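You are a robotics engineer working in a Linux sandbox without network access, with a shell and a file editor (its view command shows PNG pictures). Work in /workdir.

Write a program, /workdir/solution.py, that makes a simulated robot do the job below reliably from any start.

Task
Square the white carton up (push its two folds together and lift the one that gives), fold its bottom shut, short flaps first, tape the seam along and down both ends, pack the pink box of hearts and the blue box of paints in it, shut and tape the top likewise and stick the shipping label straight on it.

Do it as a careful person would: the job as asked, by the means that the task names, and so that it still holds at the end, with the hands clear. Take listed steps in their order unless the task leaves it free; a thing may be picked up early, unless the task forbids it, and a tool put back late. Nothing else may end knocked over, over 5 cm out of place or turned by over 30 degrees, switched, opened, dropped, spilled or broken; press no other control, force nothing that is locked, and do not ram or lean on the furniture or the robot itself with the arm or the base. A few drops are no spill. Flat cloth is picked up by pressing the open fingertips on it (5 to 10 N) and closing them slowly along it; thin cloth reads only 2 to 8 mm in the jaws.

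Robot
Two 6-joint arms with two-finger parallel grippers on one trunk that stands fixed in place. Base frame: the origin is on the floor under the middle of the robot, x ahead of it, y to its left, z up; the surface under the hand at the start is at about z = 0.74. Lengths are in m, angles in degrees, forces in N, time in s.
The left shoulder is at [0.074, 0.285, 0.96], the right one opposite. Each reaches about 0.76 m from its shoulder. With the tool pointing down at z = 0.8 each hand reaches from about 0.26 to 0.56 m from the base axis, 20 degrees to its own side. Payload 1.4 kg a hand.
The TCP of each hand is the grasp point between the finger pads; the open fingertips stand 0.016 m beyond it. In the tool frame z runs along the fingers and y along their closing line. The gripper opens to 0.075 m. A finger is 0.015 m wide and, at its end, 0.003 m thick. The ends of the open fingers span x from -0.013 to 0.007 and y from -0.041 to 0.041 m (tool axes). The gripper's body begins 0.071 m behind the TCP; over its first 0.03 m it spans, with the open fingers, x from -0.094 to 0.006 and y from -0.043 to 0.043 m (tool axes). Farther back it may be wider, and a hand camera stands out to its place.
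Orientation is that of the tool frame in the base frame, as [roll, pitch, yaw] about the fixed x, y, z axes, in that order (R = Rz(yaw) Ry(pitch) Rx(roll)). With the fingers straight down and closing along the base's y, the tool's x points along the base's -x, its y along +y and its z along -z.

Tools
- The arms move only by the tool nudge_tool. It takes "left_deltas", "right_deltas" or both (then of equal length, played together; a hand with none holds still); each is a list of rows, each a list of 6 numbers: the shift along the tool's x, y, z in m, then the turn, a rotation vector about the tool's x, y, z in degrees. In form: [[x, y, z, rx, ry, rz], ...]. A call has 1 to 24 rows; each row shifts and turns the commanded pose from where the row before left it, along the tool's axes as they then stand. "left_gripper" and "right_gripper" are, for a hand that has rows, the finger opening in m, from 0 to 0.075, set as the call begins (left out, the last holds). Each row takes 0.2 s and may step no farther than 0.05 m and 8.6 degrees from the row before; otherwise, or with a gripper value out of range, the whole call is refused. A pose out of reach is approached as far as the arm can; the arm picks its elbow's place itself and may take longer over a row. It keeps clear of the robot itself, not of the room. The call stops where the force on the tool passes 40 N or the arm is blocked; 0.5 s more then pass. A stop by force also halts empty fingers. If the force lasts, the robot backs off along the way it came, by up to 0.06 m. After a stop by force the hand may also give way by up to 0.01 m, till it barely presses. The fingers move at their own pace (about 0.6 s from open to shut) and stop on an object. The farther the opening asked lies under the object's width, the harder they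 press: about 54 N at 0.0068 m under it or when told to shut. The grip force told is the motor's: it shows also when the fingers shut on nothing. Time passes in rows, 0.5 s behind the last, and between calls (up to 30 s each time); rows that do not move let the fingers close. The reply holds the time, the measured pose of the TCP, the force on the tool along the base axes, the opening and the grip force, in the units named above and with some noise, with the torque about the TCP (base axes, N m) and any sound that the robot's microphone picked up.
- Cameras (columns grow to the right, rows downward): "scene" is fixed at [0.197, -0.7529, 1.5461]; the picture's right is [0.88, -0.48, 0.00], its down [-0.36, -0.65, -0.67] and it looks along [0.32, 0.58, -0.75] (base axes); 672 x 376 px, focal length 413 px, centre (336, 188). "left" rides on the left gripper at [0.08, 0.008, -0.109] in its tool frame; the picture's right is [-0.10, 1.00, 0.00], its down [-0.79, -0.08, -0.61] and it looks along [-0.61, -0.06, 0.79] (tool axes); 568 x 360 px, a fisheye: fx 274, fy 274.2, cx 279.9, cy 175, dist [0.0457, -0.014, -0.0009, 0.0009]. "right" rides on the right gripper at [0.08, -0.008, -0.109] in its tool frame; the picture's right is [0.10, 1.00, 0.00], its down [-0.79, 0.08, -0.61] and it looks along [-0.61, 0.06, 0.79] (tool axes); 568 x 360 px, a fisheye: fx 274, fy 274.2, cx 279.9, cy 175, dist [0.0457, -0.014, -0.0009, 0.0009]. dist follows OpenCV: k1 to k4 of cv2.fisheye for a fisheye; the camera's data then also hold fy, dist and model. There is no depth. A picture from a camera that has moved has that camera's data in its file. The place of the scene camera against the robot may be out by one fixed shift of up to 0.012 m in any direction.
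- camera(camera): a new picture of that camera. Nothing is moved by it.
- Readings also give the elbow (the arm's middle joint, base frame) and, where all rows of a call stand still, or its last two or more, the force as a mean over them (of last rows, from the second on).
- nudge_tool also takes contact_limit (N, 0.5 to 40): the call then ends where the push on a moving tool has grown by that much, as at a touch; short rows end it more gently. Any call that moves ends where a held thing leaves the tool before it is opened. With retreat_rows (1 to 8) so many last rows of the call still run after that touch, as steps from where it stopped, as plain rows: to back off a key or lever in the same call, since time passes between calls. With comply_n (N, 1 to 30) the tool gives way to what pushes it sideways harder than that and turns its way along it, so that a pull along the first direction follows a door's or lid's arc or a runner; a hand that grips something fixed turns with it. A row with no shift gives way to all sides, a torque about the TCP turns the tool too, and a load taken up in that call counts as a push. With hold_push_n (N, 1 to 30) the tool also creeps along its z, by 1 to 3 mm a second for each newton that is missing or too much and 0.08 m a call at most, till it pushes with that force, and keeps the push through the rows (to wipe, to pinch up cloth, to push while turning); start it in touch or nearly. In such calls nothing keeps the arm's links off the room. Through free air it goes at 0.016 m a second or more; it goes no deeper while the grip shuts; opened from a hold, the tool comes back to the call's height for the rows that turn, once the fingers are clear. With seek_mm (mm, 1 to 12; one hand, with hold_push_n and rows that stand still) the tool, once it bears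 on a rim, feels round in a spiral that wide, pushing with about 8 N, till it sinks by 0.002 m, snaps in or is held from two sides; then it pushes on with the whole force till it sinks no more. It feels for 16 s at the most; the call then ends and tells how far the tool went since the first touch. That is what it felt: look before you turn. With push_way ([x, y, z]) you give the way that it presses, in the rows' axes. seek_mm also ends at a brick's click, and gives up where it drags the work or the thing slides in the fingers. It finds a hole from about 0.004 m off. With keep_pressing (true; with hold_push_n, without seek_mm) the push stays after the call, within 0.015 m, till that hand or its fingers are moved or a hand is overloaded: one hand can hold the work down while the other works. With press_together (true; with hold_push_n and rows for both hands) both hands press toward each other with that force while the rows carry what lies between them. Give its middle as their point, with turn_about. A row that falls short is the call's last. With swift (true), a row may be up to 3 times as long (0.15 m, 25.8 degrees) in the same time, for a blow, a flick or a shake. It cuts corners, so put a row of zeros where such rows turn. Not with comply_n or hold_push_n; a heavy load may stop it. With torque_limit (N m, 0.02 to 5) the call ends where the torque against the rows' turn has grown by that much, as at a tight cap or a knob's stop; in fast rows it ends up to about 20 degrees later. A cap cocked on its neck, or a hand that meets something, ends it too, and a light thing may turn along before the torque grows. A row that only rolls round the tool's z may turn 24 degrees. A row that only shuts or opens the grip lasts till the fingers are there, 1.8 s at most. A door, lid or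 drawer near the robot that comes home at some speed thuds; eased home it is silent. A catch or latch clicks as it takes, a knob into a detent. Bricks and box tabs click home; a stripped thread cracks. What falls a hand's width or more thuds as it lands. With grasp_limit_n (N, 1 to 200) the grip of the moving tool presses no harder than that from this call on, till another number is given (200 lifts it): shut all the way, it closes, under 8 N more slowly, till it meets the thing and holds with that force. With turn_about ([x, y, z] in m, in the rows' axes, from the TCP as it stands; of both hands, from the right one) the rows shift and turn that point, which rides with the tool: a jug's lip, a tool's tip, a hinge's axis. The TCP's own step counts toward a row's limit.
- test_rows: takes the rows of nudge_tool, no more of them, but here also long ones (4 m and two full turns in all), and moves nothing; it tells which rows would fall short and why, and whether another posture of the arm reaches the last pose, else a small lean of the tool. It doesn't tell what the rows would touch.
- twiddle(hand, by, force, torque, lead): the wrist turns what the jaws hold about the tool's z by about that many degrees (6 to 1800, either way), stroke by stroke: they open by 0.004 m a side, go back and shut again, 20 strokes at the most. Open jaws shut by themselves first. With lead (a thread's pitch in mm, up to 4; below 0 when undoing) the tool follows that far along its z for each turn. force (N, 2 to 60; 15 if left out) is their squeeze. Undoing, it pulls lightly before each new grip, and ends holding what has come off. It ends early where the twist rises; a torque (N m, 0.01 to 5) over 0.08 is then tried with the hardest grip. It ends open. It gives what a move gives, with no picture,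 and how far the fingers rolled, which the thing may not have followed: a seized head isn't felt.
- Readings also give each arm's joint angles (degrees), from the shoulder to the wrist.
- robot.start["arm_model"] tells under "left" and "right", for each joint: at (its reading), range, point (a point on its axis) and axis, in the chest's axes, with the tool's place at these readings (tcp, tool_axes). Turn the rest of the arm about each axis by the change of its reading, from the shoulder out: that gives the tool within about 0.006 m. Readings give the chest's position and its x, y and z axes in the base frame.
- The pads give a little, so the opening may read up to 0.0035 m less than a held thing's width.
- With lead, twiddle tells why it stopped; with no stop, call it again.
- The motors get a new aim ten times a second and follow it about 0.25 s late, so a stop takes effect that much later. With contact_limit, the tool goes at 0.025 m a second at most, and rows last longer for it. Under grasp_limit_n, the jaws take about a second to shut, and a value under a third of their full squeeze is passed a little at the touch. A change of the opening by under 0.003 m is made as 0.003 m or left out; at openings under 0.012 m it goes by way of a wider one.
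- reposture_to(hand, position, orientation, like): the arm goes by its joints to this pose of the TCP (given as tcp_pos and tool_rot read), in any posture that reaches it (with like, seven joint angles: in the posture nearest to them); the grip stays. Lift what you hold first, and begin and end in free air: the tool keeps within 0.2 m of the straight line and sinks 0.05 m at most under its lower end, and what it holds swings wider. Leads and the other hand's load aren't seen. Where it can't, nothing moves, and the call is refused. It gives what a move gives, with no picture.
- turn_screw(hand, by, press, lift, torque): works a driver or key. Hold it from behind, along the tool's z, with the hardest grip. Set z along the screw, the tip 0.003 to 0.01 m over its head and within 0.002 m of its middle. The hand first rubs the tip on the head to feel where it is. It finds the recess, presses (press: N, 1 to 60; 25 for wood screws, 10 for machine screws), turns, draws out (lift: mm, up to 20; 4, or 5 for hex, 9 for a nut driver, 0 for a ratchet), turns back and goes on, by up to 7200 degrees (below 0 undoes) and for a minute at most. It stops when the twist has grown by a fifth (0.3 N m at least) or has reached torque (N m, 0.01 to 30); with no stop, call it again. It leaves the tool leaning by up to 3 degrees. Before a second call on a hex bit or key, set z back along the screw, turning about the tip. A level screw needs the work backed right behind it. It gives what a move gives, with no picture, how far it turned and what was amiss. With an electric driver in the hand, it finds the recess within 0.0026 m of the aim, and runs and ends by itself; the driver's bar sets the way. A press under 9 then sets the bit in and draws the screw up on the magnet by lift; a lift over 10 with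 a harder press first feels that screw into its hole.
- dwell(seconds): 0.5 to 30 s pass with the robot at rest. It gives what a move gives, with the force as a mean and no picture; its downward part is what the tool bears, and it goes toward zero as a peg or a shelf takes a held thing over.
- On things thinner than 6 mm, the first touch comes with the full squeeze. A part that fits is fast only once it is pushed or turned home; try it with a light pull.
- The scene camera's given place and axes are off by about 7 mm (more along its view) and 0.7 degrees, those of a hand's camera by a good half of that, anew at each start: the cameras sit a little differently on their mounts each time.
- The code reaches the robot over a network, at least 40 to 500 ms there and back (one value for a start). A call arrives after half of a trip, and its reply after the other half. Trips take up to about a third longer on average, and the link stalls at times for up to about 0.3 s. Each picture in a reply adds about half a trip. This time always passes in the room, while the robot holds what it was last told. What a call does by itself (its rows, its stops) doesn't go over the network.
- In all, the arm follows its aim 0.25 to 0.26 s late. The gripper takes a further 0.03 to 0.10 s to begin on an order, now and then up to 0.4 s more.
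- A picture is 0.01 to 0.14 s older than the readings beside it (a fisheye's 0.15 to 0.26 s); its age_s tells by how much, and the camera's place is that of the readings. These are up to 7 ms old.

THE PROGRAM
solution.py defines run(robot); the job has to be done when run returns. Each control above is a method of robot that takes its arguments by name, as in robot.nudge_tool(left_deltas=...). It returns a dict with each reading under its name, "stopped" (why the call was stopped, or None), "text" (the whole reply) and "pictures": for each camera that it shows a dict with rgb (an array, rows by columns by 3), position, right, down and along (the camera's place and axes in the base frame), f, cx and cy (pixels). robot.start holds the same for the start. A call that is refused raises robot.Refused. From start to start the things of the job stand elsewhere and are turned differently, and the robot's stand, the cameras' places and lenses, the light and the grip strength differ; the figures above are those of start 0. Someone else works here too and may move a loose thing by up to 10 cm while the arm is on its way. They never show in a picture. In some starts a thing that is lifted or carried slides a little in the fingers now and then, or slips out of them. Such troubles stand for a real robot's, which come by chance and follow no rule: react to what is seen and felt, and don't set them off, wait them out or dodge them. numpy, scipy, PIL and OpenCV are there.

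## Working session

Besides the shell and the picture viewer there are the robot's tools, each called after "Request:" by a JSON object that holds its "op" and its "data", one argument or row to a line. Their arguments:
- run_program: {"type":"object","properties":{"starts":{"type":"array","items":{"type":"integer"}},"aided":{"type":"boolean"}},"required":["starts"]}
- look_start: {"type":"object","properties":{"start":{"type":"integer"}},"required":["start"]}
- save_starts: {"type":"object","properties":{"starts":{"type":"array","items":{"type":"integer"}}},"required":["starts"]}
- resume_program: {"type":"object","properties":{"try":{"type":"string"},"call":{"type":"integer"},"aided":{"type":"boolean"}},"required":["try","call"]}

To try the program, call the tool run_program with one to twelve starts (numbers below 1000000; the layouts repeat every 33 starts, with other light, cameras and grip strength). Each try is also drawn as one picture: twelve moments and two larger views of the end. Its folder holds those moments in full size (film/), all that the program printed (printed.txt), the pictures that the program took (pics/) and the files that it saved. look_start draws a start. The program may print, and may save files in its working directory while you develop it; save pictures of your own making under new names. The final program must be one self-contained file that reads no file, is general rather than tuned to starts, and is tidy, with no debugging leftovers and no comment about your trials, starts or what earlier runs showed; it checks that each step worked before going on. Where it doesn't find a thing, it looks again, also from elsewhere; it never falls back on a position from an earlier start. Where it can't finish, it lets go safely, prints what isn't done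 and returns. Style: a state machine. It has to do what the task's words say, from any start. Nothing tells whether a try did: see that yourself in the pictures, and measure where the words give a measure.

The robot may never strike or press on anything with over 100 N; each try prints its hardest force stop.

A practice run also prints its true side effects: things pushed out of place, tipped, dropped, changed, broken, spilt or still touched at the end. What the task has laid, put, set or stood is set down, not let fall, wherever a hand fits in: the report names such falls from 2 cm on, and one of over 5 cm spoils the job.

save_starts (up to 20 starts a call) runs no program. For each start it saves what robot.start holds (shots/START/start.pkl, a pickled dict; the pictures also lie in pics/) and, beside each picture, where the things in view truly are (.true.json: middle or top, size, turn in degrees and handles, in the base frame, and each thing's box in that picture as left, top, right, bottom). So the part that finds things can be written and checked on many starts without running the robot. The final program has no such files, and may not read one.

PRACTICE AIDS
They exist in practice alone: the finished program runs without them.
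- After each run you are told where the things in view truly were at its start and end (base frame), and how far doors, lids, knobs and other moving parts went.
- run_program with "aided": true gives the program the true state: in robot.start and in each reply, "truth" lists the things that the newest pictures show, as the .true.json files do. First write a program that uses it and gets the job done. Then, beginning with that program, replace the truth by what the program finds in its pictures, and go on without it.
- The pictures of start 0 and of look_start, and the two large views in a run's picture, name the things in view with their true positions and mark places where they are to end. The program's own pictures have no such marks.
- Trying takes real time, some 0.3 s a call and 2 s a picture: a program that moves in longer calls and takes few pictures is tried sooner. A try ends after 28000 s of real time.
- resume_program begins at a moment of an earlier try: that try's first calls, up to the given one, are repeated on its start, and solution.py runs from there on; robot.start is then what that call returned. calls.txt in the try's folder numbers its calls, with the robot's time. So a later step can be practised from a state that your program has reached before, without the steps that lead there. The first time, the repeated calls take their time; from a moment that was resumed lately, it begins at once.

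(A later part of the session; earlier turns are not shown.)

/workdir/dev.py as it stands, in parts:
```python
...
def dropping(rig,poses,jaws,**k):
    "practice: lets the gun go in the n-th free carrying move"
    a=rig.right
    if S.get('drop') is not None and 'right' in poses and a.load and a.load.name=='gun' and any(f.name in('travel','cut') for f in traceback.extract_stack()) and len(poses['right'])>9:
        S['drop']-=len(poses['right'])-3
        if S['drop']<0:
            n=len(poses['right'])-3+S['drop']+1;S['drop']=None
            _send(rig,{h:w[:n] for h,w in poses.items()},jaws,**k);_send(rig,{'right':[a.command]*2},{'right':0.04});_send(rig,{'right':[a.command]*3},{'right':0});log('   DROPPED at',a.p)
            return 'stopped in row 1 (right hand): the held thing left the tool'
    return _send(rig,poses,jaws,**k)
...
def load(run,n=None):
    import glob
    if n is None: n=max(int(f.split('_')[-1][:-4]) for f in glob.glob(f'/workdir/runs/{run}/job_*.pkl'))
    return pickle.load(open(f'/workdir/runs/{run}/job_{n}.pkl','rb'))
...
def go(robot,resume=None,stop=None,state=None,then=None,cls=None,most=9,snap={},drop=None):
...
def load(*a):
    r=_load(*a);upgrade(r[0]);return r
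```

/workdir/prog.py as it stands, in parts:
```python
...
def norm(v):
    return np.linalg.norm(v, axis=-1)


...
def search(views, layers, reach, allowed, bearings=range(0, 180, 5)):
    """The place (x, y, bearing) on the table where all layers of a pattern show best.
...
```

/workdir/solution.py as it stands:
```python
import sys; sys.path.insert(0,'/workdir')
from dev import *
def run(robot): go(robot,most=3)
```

```bash
cd /workdir && sed -n 1,100p src/h_carrying.py; sed -n 225,300p src/h_carrying.py
```

```text
# ---------------------------------------------------------------- carrying the boxes and the gun

HOVER, CARRY, RAKED = 0.04, 0.045, 0.08
BOX_HOLDS = [*product(range(-20, 51, 10), [0]), *product((42, 48, 54), [0.045])]  # tilts and offsets
GUN_GRASPS = [(tilt, backward) for backward in (False, True) for tilt in range(0, 33 if backward else 49, 8)]
PARKING = vec(0.36, -0.54, 65)  # about where the gun lies handy for taping
# By the side from which a fallen gun's handle is taken: the pitch and roll at which a hand can set it down.
RIGHTING = {0: [(0, 0)], 90: [(0, -25)], 270: [(0, 25)], 180: [(-21, -100), (-6, 100)]}


@dataclass
class Grip:
    """How a thing is taken, and the load that it is in its own frame, whose origin lies at a height."""
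    opening: float
    widths: np.ndarray
    squeeze: float
    height: float
    load: Load


def box_grip(name, size):
    middle = size[2] / 2 * Z
    spheres = beads(middle - 0.042 * X, middle + 0.042 * X, 0.024, 5)
    return Grip(OPEN, size[1:], 15, TABLE, Load(name, 0.7, middle, spheres))


GRIPS = {name: box_grip(name, size) for name, (size, _) in BOXES.items()}
GRIPS['gun'] = Grip(0.06, vec(0.022, 0.035), 200, GUN_HEIGHT, Load('gun', 4.5, vec(0.075, 0.02, 0), np.vstack([
    beads((-0.09, 0, 0), (0.03, 0, 0), 0.017, 5), beads((0.15, -0.015, 0), GUN_ROLLER, 0.028, 2),
    [(*GUN_ROLL + 0.03 * heading(angle), 0.03) for angle in range(0, 360, 45)]])))


def raised(aim, distance):
    """The aim moved as nearly upward as it can be without the jaws brushing what lies between them."""
    return aim.by(distance * unit(Z - aim.R[2, 1] * aim.R[:, 1]))


class Carrier:
    """Picks things up and sets them down with one hand."""

    def __init__(self, scene, hand):
        self.scene, self.rig, self.arm = scene, scene.rig, scene.rig.arms[hand]
        self.homes = {}

    def go(self, way, **options):
        self.rig.move(**{self.arm.name: way}, **options)

    def grasp_cost(self, name, grasp):
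        return self.scene.aim_cost(self.arm, [grasp], GRIPS[name].opening, (name, 'sheet', 'table'))

    def pick(self, name, planner):
        """Takes a thing by the grasp that a planner gives first, once it is seen to lie under the hand."""
        def hover():
            plan = planner()
            self.hover(name, plan[0])
            return plan

        plan, place = self.scene.approach(name, hover, 0.008, [self.arm])
        found = self.scene.places[name]
        grasp = plan[0].by((found - place) * LEVEL)
        self.homes.setdefault(name, found)
        self.arm.way_back = name, grasp, found
        self.seize(name, grasp, at_height(found, GRIPS[name].height), turn(Z, place[2]))
        return plan

    def hover(self, name, grasp):
        self.rig.travel(**{self.arm.name: raised(grasp, HOVER)}, jaws={self.arm.name: GRIPS[name].opening})

    def seize(self, name, grasp, origin, axes):
        """Lifts a thing whose own frame lies at an origin, with these axes."""
        arm, grip = self.arm, GRIPS[name]
        self.go(raised(grasp, 0.025))
        self.go(grasp, times=2)
        self.rig.grip(grip.squeeze, **{arm.name: 0})
        self.scene.forget(name)
        if np.abs(arm.gap - grip.widths).min() > 0.007:
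            raise Setback(f'the {name} is not in the jaws')
        origin, axes = (origin - arm.p) @ arm.R, grasp.R.T @ axes
        arm.load = replace(grip.load, centre=origin + axes @ grip.load.centre,
                           spheres=placed(grip.load.spheres, origin, axes))
        self.go(grasp.by(CARRY * Z), free=True)

    def let_go(self, release, opening):
        self.go(release.by(0.012 * Z), times=2)
        self.go(release.by(-0.002 * Z), gain=0)
        self.arm.load = None
        self.go(release, gain=0)
        self.rig.grip(**{self.arm.name: opening})

    def put(self, name, release, spot):
        self.rig.travel(**{self.arm.name: release.by(CARRY * Z)})
        self.let_go(release, GRIPS[name].opening)
        self.go(raised(release, 0.06), free=True)
        self.scene.note(name, spot)
        if name == 'gun' and self.scene.fallen_gun is not None:
            self.scene.forget(name)
        else:
            self.scene.find(name, [self.arm])


def carried(aim, p, R):
    """An aim in a thing's own frame, when the thing has this pose."""
    return replace(aim, p=p + R @ aim.p, R=R @ aim.R)


def clash_with_gun(held):
    """The cost of a hand's nearness to the roll, the nose and the side plate, for a grasp in the gun's frame."""
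    parts = np.vstack([GRIPS['gun'].load.spheres[5:], beads((0.026, -0.03, -0.024), (0.026, 0.03, -0.024), 0.016, 5)])
    return 200 * max(0.006 - sphere_gap(placed(hand_spheres(0.05), held.p, held.R), parts), 0)


class Gun(Carrier):
    """Turns the gun so that it can be taken for taping, which is with the hand's camera over the roll."""

    def plan_move(self, spots, spot_costs):
        place, plans = self.scene.places['gun'], []
        for tilt, backward in GUN_GRASPS:
            grasp = gun_grasp(place, tilt, backward)
            cost = self.grasp_cost('gun', grasp) + abs(tilt - 8) / 40
            for spot, spot_cost in zip(spots, spot_costs) if np.isfinite(cost) else ():
                release = gun_grasp(spot, tilt, backward)
                plans.append((cost + self.grasp_cost('gun', release) + spot_cost, grasp, release, spot))
        return cheapest(plans, 'the gun is out of reach')

    def move_to(self, spots, spot_cost):
        self.put('gun', *self.pick('gun', partial(self.plan_move, spots, list(map(spot_cost, spots))))[1:])

    def parking_cost(self, spot):
        roll, nose = posed(np.array([GUN_ROLL, GUN_ROLLER]), spot)
        astray = max(self.scene.front + 0.07 - roll[0], -0.52 - roll[1], roll[1] + 0.43, nose[1] + 0.35,
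                     0.05 - self.scene.room(at_height(nose, TABLE), ['gun']), 0)
        margin = self.arm.margin(*(gun_grasp(spot, slant, True).by(up * Z) for slant in (-10, 14) for up in (0, 0.06)))
        return 100 * astray + max(16 - margin, 0) / 4 + abs(spot[2] - PARKING[2]) / 100

    def parking_spots(self):
        spots = product(np.arange(0.28, 0.46, 0.02), np.arange(-0.6, -0.47, 0.02), range(40, 90, 6))
        return sorted(vec(*spots), key=self.parking_cost)[:24]

    def turn_round(self):
        self.rig.travel(left=aside('left'))
        self.move_to(self.parking_spots(), self.parking_cost)

    def lies_flat(self):
        return self.scene.fallen_gun is None

    def lies_handy(self):
        return self.parking_cost(self.scene.places['gun']) < 3

    def plan_taking(self, slant):
        grasp = gun_grasp(self.scene.places['gun'], slant, True)
        return cheapest([(self.grasp_cost('gun', grasp), grasp)], 'the gun does not lie handy')

    def take(self, slant):
        self.pick('gun', partial(self.plan_taking, slant))
        if abs(self.arm.gap - GRIPS['gun'].widths[0]) > 0.005:
            raise Setback('the gun sits askew in the jaws')

    def is_home(self):
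        off = self.scene.places['gun'] - self.homes.get('gun', self.scene.places['gun'])
        return norm(off[:2]) < 0.02 and abs(wrap(off[2])) < 10

    def homing_cost(self, spot):
        return min(sum(self.grasp_cost('gun', gun_grasp(place, *how)) for place in (spot, self.homes['gun']))
                   for how in GUN_GRASPS)

    def put_back(self):
        """Where no one grasp suits both the gun's place and its home, takes it to a spot between."""
        try:
            self.move_to([self.homes['gun']], lambda spot: 0)
        except OutOfReach:
            self.move_to(self.parking_spots(), self.homing_cost)


class Retrieval:
```

```bash
cd /workdir && cat > t65.py <<'E'
import re,glob,numpy as np,os
for f in sorted(glob.glob('runs/*/log.txt')):
    run=f.split('/')[1]
    if int(run[:3])<90: continue
    last=None;prev=''
    for l in open(f):
        if l.startswith('==') and 'tape' not in l.split()[-1]: last=None
        m=re.search(r'H\[(-?\d+) (-?\d+) (-?\d+)\](\[(-?\d+) (-?\d+) (-?\d+)\])?',l)
        if 'seize' in l: last=None
        if not m: continue
        h=np.array([int(m.group(i)) for i in (1,2,3)])
        if last is not None and np.linalg.norm(h-last)>14 and 'held thing' not in l:
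            print(run,l.split()[0],l.split()[2][-26:],'gun' if m.group(4) else 'box',last,h,h-last)
        last=h
E
python3 t65.py | tail -70; W=230 ./lg 287 360 116_start104 | grep -v "fit " | cut -c1-200
```

```text
092_start43 #38 shift/put:1634 box [-6 -7 17] [-11   7  16] [-5 14 -1]
092_start43 #354 pack/pack:1709 box [-10  -7  15] [-24   6  13] [-14  13  -2]
092_start44 #38 shift/put:1634 box [ 0 11 16] [  5 -10  16] [  5 -21   0]
101_start53 #372 pack/pack:1803 box [-19  -6  12] [-22   8  14] [-3 14  2]
101_start53 #394 pack/pack:1803 box [-6 -7 14] [-8  8 14] [-2 15  0]
101_start53 #497 lay/up_right_wall:2397 gun [ 57 -10   1] [ 46 -16  10] [-11  -6   9]
101_start55 #244 turn_round/put:1728 gun [-56  26  13] [-55  11  13] [  1 -15   0]
101_start55 #273 lay/up_right_wall:2397 gun [ 67   6 -20] [ 54   5 -12] [-13  -1   8]
101_start57 #240 lay/up_right_wall:2397 gun [ 53 -11 -11] [ 44 -16  -1] [-9 -5 10]
101_start57 #345 pack/pack:1803 box [-21 -10  17] [-22   7  19] [-1 17  2]
101_start59 #347 pack/pack:1803 box [-13  -2  16] [-28   1  15] [-15   3  -1]
101_start59 #368 pack/pack:1803 box [ 2 -4 14] [-11   2  14] [-13   6   0]
103_start50 #499 pack/pack:1878 box [-20  -9  18] [-19   7  18] [ 1 16  0]
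103_start52 #569 put_down/put:1758 gun [ 49 -10   0] [ 54 -16  47] [ 5 -6 47]
103_start56 #316 put_down/put:1758 gun [ 45 -14 -13] [ 53 -32  54] [  8 -18  67]
103_start58 #354 put_down/put:1758 gun [ 45 -14 -11] [ 76 -22  86] [31 -8 97]
103_start58 #447 put_down/put:1758 gun [ 50 -14 -12] [ 62 -22 -10] [12 -8  2]
103_start59 #494 lay/up_right_wall:2474 gun [ 48 -18   0] [   0 -101  132] [-48 -83 132]
103_start60 #272 lay/up_right_wall:2474 gun [ 58 -14  -6] [ 47 -13   3] [-11   1   9]
103_start60 #318 put_down/put:1758 gun [47 -9 -3] [ 50  -9 127] [  3   0 130]
103_start60 #427 put_down/put:1758 gun [47 -9 -5] [ 62 -13  -3] [15 -4  2]
103_start61 #615 put_down/put:1758 gun [ 54 -15  -2] [320 -19 166] [266  -4 168]
103_start62 #518 put_down/put:1758 gun [ 50 -15   0] [ 32  53 163] [-18  68 163]
103_start63 #342 lay/up_right_wall:2474 gun [ 49 -18 -12] [ 38 -17  50] [-11   1  62]
103_start64 #253 lay/up_right_wall:2474 gun [ 50 -21  -9] [42 -5 52] [-8 16 61]
103_start64 #399 pack/pack:1878 box [-22   7  13] [-23  -7  13] [ -1 -14   0]
103_start65 #298 lay/cut:2519 gun [ 52 -16  -1] [ 65 -13 -13] [ 13   3 -12]
106_start69 #40 shift/put:1768 box [-1  6 11] [ 6 -6 13] [  7 -12   2]
106_start71 #58 shift/put:1768 box [-7 -8 19] [-8  8 19] [-1 16  0]
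106_start71 #248 lay/up_right_wall:2498 gun [ 54 -10 -11] [ 47 -17   0] [-7 -7 11]
106_start71 #597 lay/up_right_wall:2498 gun [56 -9  1] [ 45 -18  12] [-11  -9  11]
106_start72 #713 put_down/put:1768 gun [ 52 -14  -5] [ 50 -24   7] [ -2 -10  12]
106_start74 #238 lay/up_right_wall:2498 gun [ 51 -25 -11] [ 44 -12 -17] [-7 13 -6]
106_start74 #281 put_down/put:1768 gun [ 43 -11 -21] [ 54 -24 -11] [ 11 -13  10]
106_start74 #363 pack/pack:1888 box [-15  10  16] [-7 -9 16] [  8 -19   0]
106_start74 #465 lay/up_right_wall:2498 gun [ 57 -25   4] [ 51 -11   2] [-6 14 -2]
106_start74 #506 put_down/put:1768 gun [ 51 -11  -4] [ 56 -24   7] [  5 -13  11]
106_start74 #694 lay/up_right_wall:2498 gun [ 51 -25   0] [ 47 -12  -6] [-4 13 -6]
106_start74 #736 put_down/put:1768 gun [ 46 -11 -11] [ 52 -23  -1] [  6 -12  10]
106_start75 #61 shift/put:1768 box [-1 10 14] [  7 -10  14] [  8 -20   0]
106_start75 #346 put_down/put:1768 gun [ 48  -8 -20] [ 59 -19  -7] [ 11 -11  13]
106_start75 #407 pack/pack:1888 box [-29  11  13] [-17  -7  13] [ 12 -18   0]
106_start75 #428 pack/pack:1888 box [-15  10  16] [-1 -7 21] [ 14 -17   5]
106_start75 #575 put_down/put:1768 gun [ 50  -7 -20] [ 59 -18  -6] [  9 -11  14]
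106_start76 #233 lay/up_right_wall:2498 gun [ 55 -12 -10] [ 46 -16   0] [-9 -4 10]
106_start76 #340 pack/pack:1888 box [-14  -9  14] [-21  10  13] [-7 19 -1]
106_start76 #459 lay/up_right_wall:2498 gun [ 56 -11   2] [ 46 -16  12] [-10  -5  10]
106_start77 #41 shift/put:1768 box [ 0 12 19] [  4 -11  19] [  4 -23   0]
106_start77 #234 lay/up_right_wall:2498 gun [ 49 -29 -10] [ 46 -12 -17] [-3 17 -7]
106_start77 #277 put_down/put:1768 gun [ 46 -13 -21] [ 51 -27 -10] [  5 -14  11]
106_start77 #360 pack/pack:1888 box [-19  10  17] [ -8 -12  16] [ 11 -22  -1]
106_start77 #463 lay/up_right_wall:2498 gun [ 50 -27  -3] [ 46 -14 -12] [-4 13 -9]
106_start77 #507 put_down/put:1768 gun [ 47 -12 -17] [ 49 -27  -3] [  2 -15  14]
111_start88 #359 lay/up_right_wall:2564 gun [ 60 -10  -7] [ 48 -10   5] [-12   0  12]
111_start91 #61 shift/put:1791 box [ 9  0 23] [-6 -3 21] [-15  -3  -2]
111_start92 #361 pack/pack:1911 box [-14  -6  18] [-25   5  16] [-11  11  -2]
111_start92 #382 pack/pack:1911 box [-4 -6 19] [-15   5  19] [-11  11   0]
111_start93 #309 lay/up_right_wall:2564 gun [ 57 -13 -10] [ 47 -10   0] [-10   3  10]
111_start93 #351 put_down/put:1791 gun [45 -9 -6] [ 58 -13 -10] [13 -4 -4]
111_start98 #459 lay/up_right_wall:2564 gun [ 57 -11   4] [ 46 -15  12] [-11  -4   8]
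116_start103 #40 shift/put:1830 box [-3 -7 18] [-2  7 19] [ 1 14  1]
116_start103 #250 lay/up_right_wall:2614 gun [ 56 -10  -8] [ 47 -17   1] [-9 -7  9]
116_start103 #372 pack/pack:1953 box [-2 -8 14] [-9  9 13] [-7 17 -1]
116_start103 #484 lay/up_right_wall:2614 gun [ 55 -10   1] [ 47 -18  10] [-8 -8  9]
116_start104 #250 lay/up_right_wall:2614 gun [56 -9 -7] [ 50 -16   6] [-6 -7 13]
116_start104 #259 up_right_wall/roll:2608 gun [ 50 -14   6] [ 85 -11  -3] [35  3 -9]
116_start121 #349 draw_back/step_clear:626 gun [64 -7 -7] [61  8 -5] [-3 15  2]
116_start121 #351 draw_back/step_clear:626 gun [61  8 -5] [ 59 -13  -6] [ -2 -21  -1]
116_start121 #415 up_right_wall/roll:2608 gun [ 49 -14   0] [150 -18 -17] [101  -4 -17]
116_start121 #416 up_right_wall/roll:2608 gun [150 -18 -17] [142 -55 -16] [ -8 -37   1]
#287 roll:2608 r e[0 -8 27] 6d F[0 0 -11] R6 g22 H[88 -22 -9][-4 -1 8] BW=90 Bb=90 Fb=90 Lb=90 Ft=2 |386 -54 861 y-82 t90
!! SETBACK Setback the roller does not get over the rim [('tape',2950),('lay',2669),('down_left_wall',2646)]
== #287 587s recover
#288 draw_back:609 l e[0 -9 5] 2d F[0 2 1] R5 g24 r e[-1 1 3] 2d F[0 0 -1] R4 g22 H[90 -18 -8][-3 1 8] BW=90 Bb=90 Fb=90 Lb=90 Ft=2 |387 -54 861 y-82 t90
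#289 step_clear:626 l e[-1 1 -4] 0d F[0 1 1] R3 g24 G18/20/19/20 BW=90 Bb=90 Fb=90 Lb=90 Ft=2 |387 -54 861 y-82 t90
#290 step_clear:626 l e[0 1 0] 0d F[0 0 0] R7 g24 BW=90 Bb=90 Fb=90 Lb=90 Ft=2 |387 -54 861 y-82 t90
#291 step_clear:626 r e[-3 2 2] 2d F[1 0 -1] R5 g22 H[94 -17 -10][1 0 7] G18/13/14/10 BW=90 Bb=90 Fb=90 Lb=90 Ft=2 |387 -54 861 y-82 t90
#292 step_clear:626 l e[-1 0 1] 1d F[0 0 0] R3 g24 G33/32/34/33 BW=90 Bb=90 Fb=90 Lb=90 Ft=2 |387 -54 861 y-82 t90
#293 step_clear:626 r e[0 0 4] 1d F[0 0 0] R5 g22 H[93 -15 -10][2 2 5] G31/20/32/21 BW=90 Bb=90 Fb=90 Lb=90 Ft=2 |387 -54 861 y-82 t90
#294 step_clear:626 l e[-1 -1 0] 1d F[0 0 0] R2 g24 G43/25/44/31 BW=90 Bb=90 Fb=90 Lb=90 Ft=2 |387 -54 861 y-82 t90
#295 step_clear:626 r e[-2 3 -13] 1d F[1 0 0] R6 g22 L55/4 H[91 -15 -8][-1 3 8] G29/22/30/23 BW=90 Bb=90 Fb=90 Lb=90 Ft=2 |387 -54 861 y-82 t90
#296 608s recover:3048 l e[-1 -2 -3] 1d F[-1 0 2] R2 g24 G34/34/34/36 BW=90 Bb=90 Fb=90 Lb=90 Ft=2 |387 -54 861 y-82 t90
#299 put:1830 r e[0 -3 0] 1d F[0 1 0] R3 g22 H[98 -9 -2][5 10 1] Lb=90 |387 -54 861 y-82 t90 >> ['heard: snap']
#300 go:1785 r e[2 5 2] 1d F[-1 -1 -2] R2 g22 H[98 -8 -4][4 9 1] Lb=90 |387 -54 861 y-82 t90
#301 go:1785 r e[3 2 1] 1d F[-1 -1 -3] R4 g22 H[100 -9 -4][7 9 1] Lb=90 |387 -54 861 y-82 t90
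#302 go:1785 r e[3 5 5] 2d F[-1 -2 -6] R3 g22 H[99 -8 -7][5 9 1] Lb=90 |387 -54 861 y-82 t90
#303 go:1785 r e[2 5 1] 2d F[-1 -2 -4] R5 g22 Lb=90 |387 -54 861 y-82 t90
#304 let_go:1827 r e[-4 -4 -4] 2d F[0 0 2] R1 g60 Lb=90 |387 -54 861 y-82 t90
#305 go:1785 r e[1 2 2] 0d F[0 0 -1] R2 g60 Lb=90 |387 -54 861 y-82 t90
#308 641s recover:3053 l e[-1 1 -4] 0d F[-1 0 2] R4 g24 r e[-3 3 -1] 0d F[0 0 0] R2 g60 BW=90 Bb=90 Fb=90 Lb=90 Ft=2 |387 -54 861 y-82 t90
#311 look_again:1637 l e[0 2 -4] 0d F[-1 1 1] R3 g74 BW=90 Bb=90 Fb=90 Lb=90 Ft=2 |387 -54 861 y-82 t90
#313 look_again:1637 r e[-2 0 -1] 1d F[0 0 1] R4 g75 Bb=90 Fb=90 Lb=90 Rb=90 Ft=2 |387 -54 861 y-82 t90
== #317 654s check_tape
#320 look_again:1637 l e[-1 0 -1] 0d F[0 0 0] R4 g74 BW=90 Bb=90 Fb=90 Lb=90 Rb=90 Ft=2 |387 -54 861 y-82 t90
#322 look_again:1637 l e[1 -1 -5] 0d F[-1 1 2] R4 g74 BW=90 Bb=90 Fb=90 Lb=90 Rb=90 Ft=2 |387 -54 861 y-82 t90
#325 look_again:1637 r e[0 1 -2] 1d F[0 -1 0] R1 g75 BW=90 Bb=90 Fb=90 Lb=90 Rb=90 |387 -54 861 y-82 t90
#328 look_again:1637 l e[0 -1 -3] 0d F[-1 1 2] R3 g74 BW=90 Bb=90 Fb=90 Lb=90 Rb=90 |387 -54 861 y-82 t90
#330 look_again:1637 r e[0 3 3] 0d F[-2 -1 0] R4 g75 BW=90 Bb=90 Fb=90 Lb=90 Rb=90 |387 -54 861 y-82 t90
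#333 look_again:1637 r e[0 2 -4] 1d F[-1 -1 2] R4 g75 BW=90 Bb=90 Fb=90 Lb=90 Rb=90 |387 -54 861 y-82 t90
== #334 694s close_carton
   leeway 2.76 slant 7 pitch 80 hold [-0.044 -0.012  0.003] [ 0.36 -0.36 -0.86]
== #334 694s take_gun
#335 clasp:2536 r e[-1 0 -2] 0d F[0 0 1] R4 g75 BW=90 Bb=90 Fb=90 Lb=90 Rb=90 Ft=2 |387 -54 861 y-82 t90
#336 clasp:2537 l e[-3 -2 -3] 0d F[0 1 1] R5 g74 BW=90 Bb=90 Fb=90 Lb=90 Rb=90 Ft=2 |387 -54 861 y-82 t90
#337 clasp:2538 l e[-2 0 -4] 1d F[0 0 1] R5 g74 BW=90 Bb=90 Fb=90 Lb=90 Rb=90 Ft=2 |387 -54 861 y-82 t90
#338 clasp:2538 l e[1 -2 -1] 0d F[-1 1 1] R1 g74 BW=90 Bb=90 Fb=90 Lb=90 Rb=90 Ft=2 |387 -54 861 y-82 t90
#339 clasp:2539 l e[-7 6 -16] 4d F[0 1 1] R2 g74 BW=90 Bb=90 Fb=90 Lb=90 Rb=90 Ft=2 |387 -54 861 y-82 t90
#340 clasp:2541 l e[-5 5 -11] 3d F[0 1 -3] R9 g59 BW=90 Bb=90 Fb=90 Lb=90 Rb=90 Bt=3 |391 -54 861 y-82 t90
#341 clasp:2541 l e[1 4 0] 1d F[0 0 -8] R14 g44 L62/4 BW=90 Bb=90 Fb=90 Lb=90 Rb=90 Bt=3 |390 -54 861 y-82 t90
#342 clasp:2542 l e[1 4 4] 1d F[0 -1 -12] R16 g44 L81/6 BW=90 Bb=90 Fb=90 Lb=90 Rb=90 Bt=3 |390 -54 861 y-82 t90
#343 clasp:2542 l e[1 4 3] 1d F[0 0 -12] R15 g44 L79/6 BW=90 Bb=90 Fb=90 Lb=90 Rb=90 Bt=3 |390 -54 861 y-82 t90
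#345 hover:1806 r e[0 1 -1] 0d F[0 0 1] R1 g60 BW=90 Bb=90 Fb=90 Lb=90 Rb=90 Bt=3 |390 -54 861 y-82 t90
#349 go:1785 r e[-1 3 -1] 0d F[0 0 1] R2 g60 BW=90 Bb=90 Fb=90 Lb=90 Bt=3 |390 -54 861 y-82 t90
#350 go:1785 r e[0 2 -1] 0d F[0 0 1] R1 g60 BW=90 Bb=90 Fb=90 Lb=90 Bt=3 |390 -54 861 y-82 t90
#351 go:1785 r e[-1 1 -1] 0d F[0 0 2] R2 g60 BW=90 Bb=90 Fb=90 Lb=90 Bt=3 |390 -54 861 y-82 t90
#352 seize:1813 r e[-1 1 -1] 0d F[0 0 2] R1 g22 BW=90 Bb=90 Fb=90 Lb=90 Bt=3 |390 -54 861 y-82 t90
#353 go:1785 r e[0 1 0] 0d F[0 0 1] R6 g22 H[56 -9 -7][-36 9 4] BW=90 Bb=90 Fb=90 Lb=90 Bt=3 |390 -54 861 y-82 t90
== #353 734s tape
#354 up_right_wall:2614 r e[-17 -33 -28] 59d F[1 1 -3] R0 g0 L228/50 q[-23 6 132 -17 84 46] c[-5 -11 149 -67 77 17] T[0 0 0] H[125 -40 105][61 -38 174] BW=90 Bb=90 Fb=90 Lb=90 Bt=3 |390 -54 861 y-82 t
!! SETBACK Slipped the gun slipped out of the hand [('tape',2950),('lay',2667),('up_right_wall',2614),('travel',699),('move',560),('after_stop',579)]
== #354 740s recover
#355 draw_back:609 l e[-2 3 -5] 1d F[0 0 1] R2 g44 r e[1 0 2] 0d F[0 0 0] R1 g24 BW=90 Bb=90 Fb=90 Lb=90 Bt=3 |390 -54 861 y-82 t90
#356 step_clear:626 l e[0 0 -5] 1d F[-1 1 2] R1 g44 BW=90 Bb=90 Fb=90 Lb=90 Bt=2 |389 -54 861 y-82 t90
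#357 749s recover:3053 l e[-2 0 0] 1d F[1 0 0] R2 g44 r e[-2 -1 -1] 0d F[0 0 0] R2 g24 BW=90 Bb=90 Fb=90 Lb=90 Bt=2 |389 -54 861 y-82 t90
#359 look_again:1637 l e[-1 1 -6] 1d F[0 0 1] R3 g75 BW=90 Bb=90 Fb=90 Lb=90 Bt=2 |389 -54 861 y-82 t90
```

```bash
cd /workdir && W=330 ./lg 300 420 116_start121 | grep -v "fit " | sed 's/BW=.*t90//; s/stopped in //' | cut -c1-250 | awk 'NR<27 || /^#(34[3-9]|35[0-9]|40[5-9]|41[0-9])/ || /^(==|!!)/'
```

```text
#300 go:1785 r e[-2 1 -1] 0d F[0 0 0] R2 g60 
#301 go:1785 r e[0 0 1] 0d F[0 0 0] R3 g60 
#302 seize:1813 r e[0 0 1] 0d F[0 0 -1] R3 g22 
#303 go:1785 r e[0 2 2] 0d F[0 0 0] R5 g22 H[58 -12 -4][-36 5 7] 
== #303 621s tape
#305 up_right_wall:2614 r e[-7 -3 -10] 3d F[2 1 0] R2 g22 L58/10 H[48 -14 3][-45 3 12]  >> ['row 9 (right hand): the arm was blocked; the commanded pose is now the measured one']
#306 roll:2608 r e[2 -2 -2] 1d F[-1 0 1] R1 g22 H[48 -14 2][-45 3 12]  >> ['row 13 (right hand): the arm was blocked; the commanded pose is now the measured one']
#307 roll:2608 r e[11 1 20] 4d F[4 2 -4] R6 g22 q[4 -20 164 -73 96 18] c[4 -22 164 -76 97 19] T[4 0 -4] H[50 -15 2][-43 2 12] 
#308 roll:2608 r e[-9 -3 -10] 2d F[6 2 -5] R3 g22 L53/5 H[48 -14 2][-45 3 12]  >> ['row 4 (right hand): the arm was blocked; the commanded pose is now the measured one']
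#309 roll:2608 r e[-4 -10 -9] 3d F[6 8 -5] R3 g22 L69/8 H[49 -12 3][-45 3 12]  >> ['heard: rip','row 10 (right hand): the arm was blocked; the commanded pose is now the measured one']
#310 roll:2608 r e[-3 -3 -2] 1d F[-2 4 1] R3 g22 L66/7 H[49 -12 3][-45 4 12]  >> ['heard: rip,rip','row 10 (right hand): the arm was blocked; the commanded pose is now the measured one']
#311 roll:2608 r e[-4 39 21] 8d F[-2 0 0] R1 g22 L46/3 H[47 -12 2][-45 4 12]  >> ['heard: snap,rip,rip','row 10 (right hand): the arm was blocked; the commanded pose is now the measured one']
#312 roll:2608 r e[8 14 16] 3d F[3 1 -4] R6 g22 H[47 -14 1][-46 2 11]  >> ['heard: rip']
#313 roll:2608 r e[-3 -2 -7] 2d F[3 1 -2] R2 g22 L59/5 H[48 -13 2][-46 3 12]  >> ['row 6 (right hand): the arm was blocked; the commanded pose is now the measured one']
#314 roll:2608 r e[1 0 2] 1d F[2 0 -1] R3 g22 L58/7 H[48 -12 1][-46 4 11]  >> ['row 8 (right hand): the arm was blocked; the commanded pose is now the measured one']
#315 roll:2608 r e[-3 1 -9] 2d F[0 0 0] R3 g22 L51/7 H[48 -13 2][-45 2 12]  >> ['row 10 (right hand): the arm was blocked; the commanded pose is now the measured one']
#316 roll:2608 r e[4 -8 -1] 2d F[0 1 -9] R4 g22 L54/7 H[51 -16 1][-41 1 12] 
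#317 roll:2608 r e[2 2 -1] 1d F[0 1 -10] R3 g22 L61/11 H[53 -17 0][-40 0 12] 
#318 along_seam:2629 l e[-1 3 -7] 2d F[0 0 2] R4 g44 
#320 along_seam:2630 l e[-3 0 4] 1d F[3 1 -3] R2 g0 
#321 roll:2608 r e[2 1 -1] 1d F[0 1 -11] R5 g22 L52/9 H[51 -16 1][-41 0 12]  >> ['heard: rip']
#322 roll:2608 r e[1 -2 0] 1d F[1 2 -13] R4 g22 L42/7 H[51 -16 0][-42 1 12]  >> ['heard: rip']
#323 roll:2608 r e[2 3 2] 1d F[0 1 -13] R3 g22 H[52 -15 1][-41 1 13]  >> ['heard: rip']
#324 roll:2608 r e[7 14 4] 4d F[0 1 -12] R4 g22 H[52 -14 1][-41 2 13]  >> ['heard: rip']
#325 roll:2608 r e[6 13 7] 5d F[0 0 -8] R6 g22 H[51 -14 2][-42 2 14] 
#326 roll:2608 r e[7 9 10] 3d F[-1 0 -7] R7 g22 H[51 -14 2][-42 1 14] 
!! SETBACK Setback the roller does not get over the rim [('tape',2950),('lay',2669),('down_left_wall',2646)]
== #342 724s recover
#343 draw_back:609 l e[-1 -5 3] 1d F[0 0 0] R4 g24 r e[2 6 1] 2d F[0 0 -4] R7 g22 H[60 -20 -8][-33 -6 4] G30/38/31/39  >> ['right hand out of reach,approached as far as the arm can: row 3 (row 3: the arm is stretched; short by 0.005 m and 1.0 degrees
!! SETBACK Setback a hand fell short of its way [('recover',3046),('draw_back',609),('move',560),('after_stop',587)]
== #343 726s recover
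#346 draw_back:609 l e[0 -1 1] 0d F[0 0 0] R1 g24 r e[0 3 -26] 2d F[0 0 3] R4 g22 L55/5 q[71 86 20 -30 153 -80] c[71 83 18 -31 153 -85] T[-1 -3 -2] H[64 -7 -7][-28 14 5] G31/35/31/35  >> ['row 5 (right hand): the arm was blocked; the commanded pose i
#347 step_clear:626 l e[1 -2 1] 0d F[0 1 0] R2 g24 G12/9/13/11 
#348 step_clear:626 l e[1 -1 2] 0d F[0 0 0] R5 g24 G47/33/47/34 
#349 step_clear:626 r e[-1 2 -15] 4d F[0 0 2] R5 g22 H[61 8 -5][-31 32 5] G32/22/31/20 
#350 step_clear:626 l e[0 -2 11] 2d F[0 -1 -2] R1 g24 G41/35/41/35 
#351 step_clear:626 r e[0 -1 -17] 5d F[0 0 1] R12 g22 L48/4 H[59 -13 -6][-33 3 6] G41/31/41/31 
#352 step_clear:626 l e[-2 -1 5] 1d F[0 0 -1] R3 g24 
#353 step_clear:626 r e[1 4 -53] 7d F[1 1 7] R4 g22 L84/9 q[76 85 22 -15 156 -84] c[76 76 26 -21 157 -88] T[0 2 -4] H[59 -14 -4][-33 2 8] G33/21/33/21  >> ['row 3 (right hand): the arm was blocked; the commanded pose is now the measured one']
#355 after_straying:596 r e[1 -1 -2] 1d F[0 0 1] R6 g22 L46/4 H[56 -12 -3][-38 5 9] G29/22/29/22 
#357 756s recover:3048 l e[1 -2 -2] 1d F[0 0 1] R1 g24 G35/33/36/35 
== #377 798s check_tape
== #391 825s close_carton
== #391 825s take_gun
#406 go:1785 r e[0 1 1] 0d F[0 0 0] R1 g60 
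#407 go:1785 r e[-1 0 0] 1d F[0 0 0] R1 g60 
#408 go:1785 r e[1 0 0] 0d F[0 0 0] R1 g60 
#409 seize:1813 r e[1 0 1] 0d F[0 0 0] R2 g22 
#410 go:1785 r e[1 -2 2] 0d F[0 0 -1] R6 g22 H[58 -12 -6][-34 5 6] 
== #410 866s tape
#412 up_right_wall:2614 r e[-8 -1 -11] 3d F[2 1 0] R2 g22 L58/10 H[48 -14 1][-45 4 10]  >> ['row 10 (right hand): the arm was blocked; the commanded pose is now the measured one']
#413 roll:2608 r e[-1 0 -3] 1d F[-1 0 1] R3 g22 H[49 -14 1][-44 3 11]  >> ['row 13 (right hand): the arm was blocked; the commanded pose is now the measured one']
#414 roll:2608 r e[-1 -2 2] 0d F[3 1 -2] R2 g22 L45/7 H[49 -14 0][-44 3 10]  >> ['row 8 (right hand): the arm was blocked; the commanded pose is now the measured one']
#415 roll:2608 r e[1 -11 -1] 2d F[5 3 -4] R2 g22 L52/5 H[150 -18 -17][58 2 -4]  >> ['heard: thud','row 9 (right hand): the arm was blocked; the commanded pose is now the measured one']
#416 roll:2608 r e[-6 35 11] 7d F[-3 0 2] R1 g21 L56/5 H[142 -55 -16][58 -10 -4]  >> ['row 10 (right hand): the arm was blocked; the commanded pose is now the measured one']
#417 roll:2608 r e[20 62 69] 14d F[5 4 -6] R1 g0  >> ['row 11 (right hand): the held thing left the tool; the commanded pose is now the measured one']
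!! SETBACK Slipped the gun slipped out of the hand [('tape',2950),('lay',2667),('up_right_wall',2619),('roll',2608),('move',560),('after_stop',579)]
```

```bash
cd /workdir && awk '/^#33[0-9] |^#34[0-3] /' runs/116_start121/log.txt | sed 's/BW=.*t90//; s/stopped in //' | cut -c1-330 | tail -9; grep -c "arm was blocked" runs/116_*/log.txt runs/111_*/log.txt runs/106_*/log.txt runs/103_*/log.txt| grep -v ":0"; python3 - <<'E'
import sys; sys.path.insert(0,'/workdir')
from dev import *
import glob
for d in sorted(glob.glob('runs/116_*'))+sorted(glob.glob('runs/111_*')):
    j=load(d[5:])[0]; print(d[5:], int(d.split('start')[1])%33, j.rig.right.offset.round(1), j.rig.right.friction.round(1))
E
```

```text
#335 714s down_left_wall/roll:2608 r e[4 2 3] 1d F[-1 0 -4] R10 g22 H[51 -13 1][-42 2 13] G37/33/27/22 
#336 715s down_left_wall/roll:2608 r e[2 2 -2] 1d F[-1 0 -4] R9 g22 H[53 -13 0][-40 2 13] G37/31/26/20 
#337 716s down_left_wall/roll:2608 r e[5 3 -2] 0d F[-1 1 -4] R10 g22 H[57 -2 -1][-36 17 11] G37/29/26/18 
#338 718s down_left_wall/roll:2608 r e[3 1 -9] 3d F[-1 0 -5] R12 g22 H[61 -12 -5][-32 3 7] G37/27/30/17 
#339 720s <genexpr>/roll:2608 r e[3 -6 36] 11d F[-1 -1 -6] R23 g22 H[56 -4 -6][-36 16 5] G34/41/33/34  >> ['heard: rip']
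#340 722s <genexpr>/roll:2608 r e[0 0 25] 2d F[0 0 -5] R7 g22 H[59 -16 -7][-34 0 4] G35/35/32/25 
#341 723s <genexpr>/roll:2608 r e[3 0 12] 1d F[-1 0 -4] R8 g22 H[57 -14 -6][-36 3 6] G34/37/32/26 
#342 724s <genexpr>/roll:2608 r e[2 1 10] 1d F[-1 0 -4] R9 g22 H[56 -13 -5][-37 4 7] G36/33/34/22 
#343 726s recover/draw_back:609 l e[-1 -5 3] 1d F[0 0 0] R4 g24 r e[2 6 1] 2d F[0 0 -4] R7 g22 H[60 -20 -8][-33 -6 4] G30/38/31/39  >> ['right hand out of reach, approached as far as the arm can: row 3 (row 3: the arm is stretched; short by 0.005 m and 1.0 degrees)', 'heard: rip']
runs/116_start101/log.txt:2
runs/116_start121/log.txt:16
runs/111_start88/log.txt:9
runs/106_start66/log.txt:1
runs/106_start75/log.txt:1
runs/103_start50/log.txt:3
runs/103_start56/log.txt:1
runs/103_start58/log.txt:10
116_start100 1 [-0.3 -0.3  0.2  2.8 -0.6 -2.4] [0.4 0.7 0.5 0.7 0.9 0.8]
116_start101 2 [ 1.  -0.2  0.2  3.6  3.3 -0.5] [0.4 0.9 0.4 0.7 0.7 0.6]
116_start102 3 [-0.   1.   0.1  0.2  1.7 -1.8] [0.2 0.9 0.8 0.5 0.7 0.6]
116_start103 4 [-0.9  0.4  0.3  2.7 -2.6 -0.1] [0.3 0.9 0.8 0.5 0.8 0.5]
116_start104 5 [ 0.3  0.   0.3  2.2  2.4 -1.3] [0.3 1.2 0.8 0.8 0.7 0.6]
116_start105 6 [ 0.6 -0.1  0.1 -4.2  0.6 -0.8] [0.3 0.8 0.6 0.7 0.8 0.7]
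116_start106 7 [-0.3  0.3  0.   0.  -0.1  0.3] [0.2 1.  0.7 0.7 0.8 0.6]
116_start119 20 [0.3 0.5 0.7 3.5 1.7 1.3] [0.1 1.3 1.2 1.6 0.6 0.5]
116_start120 21 [ 0.1 -0.2  0.  -3.9 -0.2 -1. ] [0.1 1.3 1.3 1.6 0.6 0.6]
116_start121 22 [-0.3  0.3  0.2  6.2 -0.1 -3.4] [0.3 0.8 0.9 0.8 0.7 0.5]
116_start127 28 [ 0.   0.   0.6 -2.6 -0.5 -2.1] [0.4 1.3 1.  0.6 0.8 0.7]
116_start99 0 [-1.2  0.2 -0.1  0.9 -3.5 -3.8] [0.1 0.8 0.4 0.6 0.5 0.8]
111_start84 18 [-0.6  0.   0.2 -0.3 -0.3  0.3] [0.3 1.1 0.8 1.  0.5 0.3]
111_start86 20 [0.3 0.8 0.4 3.4 1.7 1.1] [0.3 1.1 0.9 0.5 0.6 0.9]
111_start87 21 [-0.2 -0.1  0.1 -4.  -0.2 -1.4] [0.4 1.1 0.9 0.7 0.8 0.6]
111_start88 22 [-0.8  0.3  0.4  6.  -0.1 -3.2] [0.3 0.9 1.1 1.  0.7 0.4]
111_start91 25 [-0.2 -0.2 -0.3 -3.6 -1.9 -3.8] [0.1 1.  1.  0.4 0.6 0.7]
111_start92 26 [-0.1  0.3  0.6 -1.6 -1.5 -2.5] [0.3 1.1 0.9 0.6 0.8 0.6]
111_start93 27 [-0.5  0.6  0.1  1.4  0.8 -4.7] [0.1 1.2 0.7 0.4 0.9 0.5]
111_start94 28 [ 0.4  0.   0.5 -2.5 -0.4 -2.6] [0.4 1.  0.8 0.8 0.8 0.5]
111_start95 29 [-0.3  0.6  0.2  0.7 -0.5 -2.8] [0.5 0.9 0.8 0.6 0.8 0.7]
111_start96 30 [-0.1  0.2  0.2 -1.2  0.1 -0.6] [0.2 1.  1.  0.9 0.6 0.6]
111_start97 31 [-0.8 -0.1 -0.3 -1.6 -1.4  1.1] [0.4 1.2 1.  1.2 0.8 0.4]
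111_start98 32 [-0.6  0.2  0.5  1.3 -0.8 -0.1] [0.3 1.  0.8 0.6 0.8 0.6]
```

```bash
cd /workdir && cat > solution.py <<'F'
import sys; sys.path.insert(0,'/workdir')
from dev import *
def run(robot):
    if robot.start['time_s']<550: go(robot,resume=('116_start104',248),stop='check_tape',most=0,snap={'up_right_wall':['right']})
    else: go(robot,resume=('116_start121',303),stop='check_tape',most=0,snap={'down_left_wall':['scene']})
F
sed -n 100,175p src/e_things.py; sed -n 1,75p src/d_fitting.py
```

```text
    return posed(GUN_FACES + GUN_HEIGHT * Z, place)


def find_gun(views, allowed, last):
    def core(along, across):
        radius = np.hypot(along - GUN_ROLL[0], across - GUN_ROLL[1])
        return 2.0 * (radius < 0.036) - (radius < 0.054)

    layers = [('red', GUN_HEIGHT + 0.026, core),
              ('red', GUN_HEIGHT + 0.012, lambda along, across: rectangle(0.12, 0.026)(along + 0.038, across))]
    guess = search(views, layers, 0.15, allowed, range(0, 360, 5))
    return best_fit(gun_shape, [guess, last], (0.008, 0.008, 5), views, 'red')


def gun_pose(state):
    """The gun's origin and axes for (x, y, the gap under it, bearing, pitch, roll); the state may be a stack."""
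    R = Rotation.from_euler('ZYX', state[..., 3:], degrees=True).as_matrix()
    return state[..., :3] + (TABLE - (R[..., 2, :] @ GUN_HULL.T).min(-1))[..., None] * Z, R


def gun_colours(states, views, images):
    """For handle, hub, side plate and roll at these states: how much of their colour shows in images of red,
    tape and grey, and how much of them is in view. Tape and grey are common, so they count only along with red."""
    ring = np.array([heading(angle) for angle in range(0, 360, 60)])
    points = np.vstack([np.linspace(-0.088 * X, 0.012 * X, 6), GUN_ROLL + 0.026 * Z + 0.022 * ring,
                        np.linspace(vec(0.025, 0.02, -0.029), vec(0.16, -0.016, -0.029), 6),
                        GUN_ROLL + 0.046 * ring, GUN_ROLLER])
    p, R = gun_pose(states)
    points, reds, others, weight = points @ np.swapaxes(R, 1, 2) + p[:, None], 0, 0, 1.0
    for view, image in zip(views, images):
        red, tape, grey, free = np.moveaxis(view.sample(image, view.project(points)), -1, 0)
        facing = (unit(view.position - p) * R[:, :, 2]).sum(1)
        above, below = (np.clip(3 * side * facing, 0, 1)[:, None] for side in (1, -1))
        shown = free * np.repeat(np.c_[np.full(len(p), 1.5), above, below, np.full(len(p), 0.7)], (6, 6, 6, 7), 1)
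        roll = np.maximum(tape, above * red + below * grey)
        reds += (shown * red)[:, :12].sum(1)
        others += (shown[:, 12:] * np.c_[grey[:, 12:18], roll[:, 18:]]).sum(1)
        weight += shown.sum(1)
    return reds + np.minimum(others, 1.5 * reds), weight


def search_fallen_gun(views, bases, reach, rests):
    """The gun's likeliest state round some base points (x, y, height over the table), after its score."""
    random = np.random.default_rng(0)
    sharp = [np.dstack([*(likeness(view, colour) for colour in ('red', 'tape', 'white')), np.float32(view.free)])
             for view in views]
    kinds = vec(*((*base, bearing, *rest) for base, bearing, rest in product(bases, range(0, 360, 45), rests)))[:, None]
    states = kinds + random.uniform(-1, 1, (len(kinds), 1200, 6)) * vec(reach, reach, 0, 23, 0, 0)
    for scale in 0.8 ** np.arange(12):
        images = [cv2.GaussianBlur(image, (0, 0), 2 + 9 * scale ** 2) for image in sharp]
        states[..., 2] = np.abs(states[..., 2])
        shown, in_view = np.moveaxis([gun_colours(each, views, images) for each in states], 1, 0)
        unsteady = np.tanh(norm((states - kinds) / vec(np.inf, np.inf, 0.03, np.inf, 30, 30)))
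        scores = (shown - 0.4 * (1 - scale) * in_view) / len(views) - 0.8 * unsteady
        best = np.take_along_axis(states, np.argsort(-scores)[:, :6, None], 1)
        jitter = scale * random.normal(size=(len(kinds), 150, 6)) * vec(0.02, 0.02, 0.003, 14, 6, 8)
        states = np.hstack([best, np.repeat(best, 25, 1) + jitter])
    return scores.max(), best[scores.max(1).argmax(), 0]


def fallen_gun_shape(faces, state):
    p, R = gun_pose(state)
    return p + faces @ R.T


def refit_fallen_gun(views, state):
    """Fits the gun's outline from a rough state, or, unless that fits plainly better, from the nearest way to rest."""
    rest = GUN_RESTS[norm(wrap(GUN_RESTS - state[4:])).argmin()]
    resting = np.r_[state[:2], state[2] * (state[2] > 0.06), state[3], rest]
    p, R = gun_pose(state)
    above = vec(*(unit(view.position - p) @ R[:, 2] for view in views))
    faces, colour = (GUN_FACES, 'red') if above.sum() > 0 else (GUN_UNDERSIDE, 'red and grey')
    views = [view for view, same_side in zip(views, above * np.sign(above.sum())) if same_side > -0.1]
    fits = [fit(partial(fallen_gun_shape, faces), guess, (0.012, 0.012, loose / 1000, 8, loose, loose), views, colour)
            for guess, loose in ((resting, 1), (state, 8))]
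    return fits[int(fits[1].support > fits[0].support + 0.08)]


# ---------------------------------------------------------------- fitting shapes to pictures

# For each colour, mixes of red, green and blue of which one is higher on the thing than round it.
CONTRAST = {'white': [(-0.6, 0, 1.2)], 'red': [(0.6, -1.2, 0.6)], 'blue': [(-0.6, 0, 0.6)],
            'red and grey': [(0.6, -1.2, 0.6), (-0.6, 0, 1.2)],
            'card': [(-0.6, 0, 1.2), (0.2, 0.3, 0), (-0.15, -0.2, 0)]}
SEEN_AGAIN, WELL_SEEN, PLAINLY_SEEN = 0.45, 0.6, 0.7


def likeness(view, colour):
    """How much each pixel looks like a colour, from 0 to 1."""
    red, green, blue = np.moveaxis(cv2.GaussianBlur(view.rgb.astype(np.float32), (0, 0), 0.7) + 6, -1, 0)
    warm, cool = np.log(red / green), np.log(blue / green)

    def over(value, limit, width):
        return np.clip((value - limit) / width + 0.5, 0, 1)

    grey = over(0.15, np.maximum(np.abs(warm), np.abs(cool)), 0.08) * over(0.2, warm - cool, 0.1)
    rosy = over(warm + cool, 0.22, 0.15) * over(warm, 0.1, 0.1) * over(red, 60, 20)
    sky = over(cool - warm, 0.5, 0.2) * over(blue, 60, 20)
    return {'white': grey * over(green, 95, 30), 'red': rosy, 'blue': sky,
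            'tape': over(warm - cool, 0.95, 0.3) * over(-0.3, cool, 0.2),
            'dark': over(100, np.maximum(red, green), 30) * over(0.3, np.abs(warm - cool), 0.2),
            'wood': over(warm - cool, 0.24, 0.1) * over(-0.1, cool, 0.08) * over(warm, 0.03, 0.06)}[colour]


def fused(views, image, points):
    """The mean of an image of each view at points, over the views that show them, and the weight of that mean."""
    total, weight = np.zeros((2, *points.shape[:-1]), np.float32)
    for view in views:
        pixels = view.project(points)
        shown = view.sample(view.free, pixels) * np.float32(unit(view.position - points)[..., 2] ** 2)
        total += shown * view.sample(image(view), pixels)
        weight += shown
    return total / np.maximum(weight, 1e-3), weight


def search(views, layers, reach, allowed, bearings=range(0, 180, 5)):
    """The place (x, y, bearing) on the table where all layers of a pattern show best.

    A layer is a colour, a height, and a function that tells where (along, across) the colour is to be (above 0)
    and not to be (below 0).
    """
    step = 0.003
    grid, rim = table_grid(0, step), int(reach / step)
    rows, columns = np.nonzero(allowed(grid))
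    grid = grid[max(rows.min() - rim, 0):rows.max() + rim, max(columns.min() - rim, 0):columns.max() + rim]
    barred = ~allowed(grid)
    seen = [fused(views, lambda view: likeness(view, colour), grid + z * Z) for colour, z, _ in layers]
    offsets = step * np.arange(-rim, rim + 1)
    patch, best = np.stack(np.meshgrid(offsets, offsets), -1), (-np.inf, None)
    for bearing in bearings:
        along, across = np.moveaxis(patch @ turn(Z, bearing)[:2, :2], -1, 0)
        score = 1
        for (share, weight), (_, _, pattern) in zip(seen, layers):
            sign = np.sign(np.float32(pattern(along, across)))
            kernel = sign / np.float32(np.where(sign > 0, (sign > 0).sum(), max((sign < 0).sum(), 1)))
            image = 0.3 + (share - 0.3) * np.minimum(weight * 5, 1)
            score = score * np.maximum(cv2.filter2D(image, -1, kernel), 0)
        score[barred] = -1
        if score.max() > best[0]:
            best = score.max(), vec(*grid.reshape(-1, 3)[score.argmax(), :2], bearing)
    return best[1]


def within(along, across, length, width):
    return (np.abs(along) < length / 2) & (np.abs(across) < width / 2)


def rectangle(length, width, rim=0.016):
    return lambda along, across: (2.0 * within(along, across, length, width)
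                                  - within(along, across, length + 2 * rim, width + 2 * rim))
```

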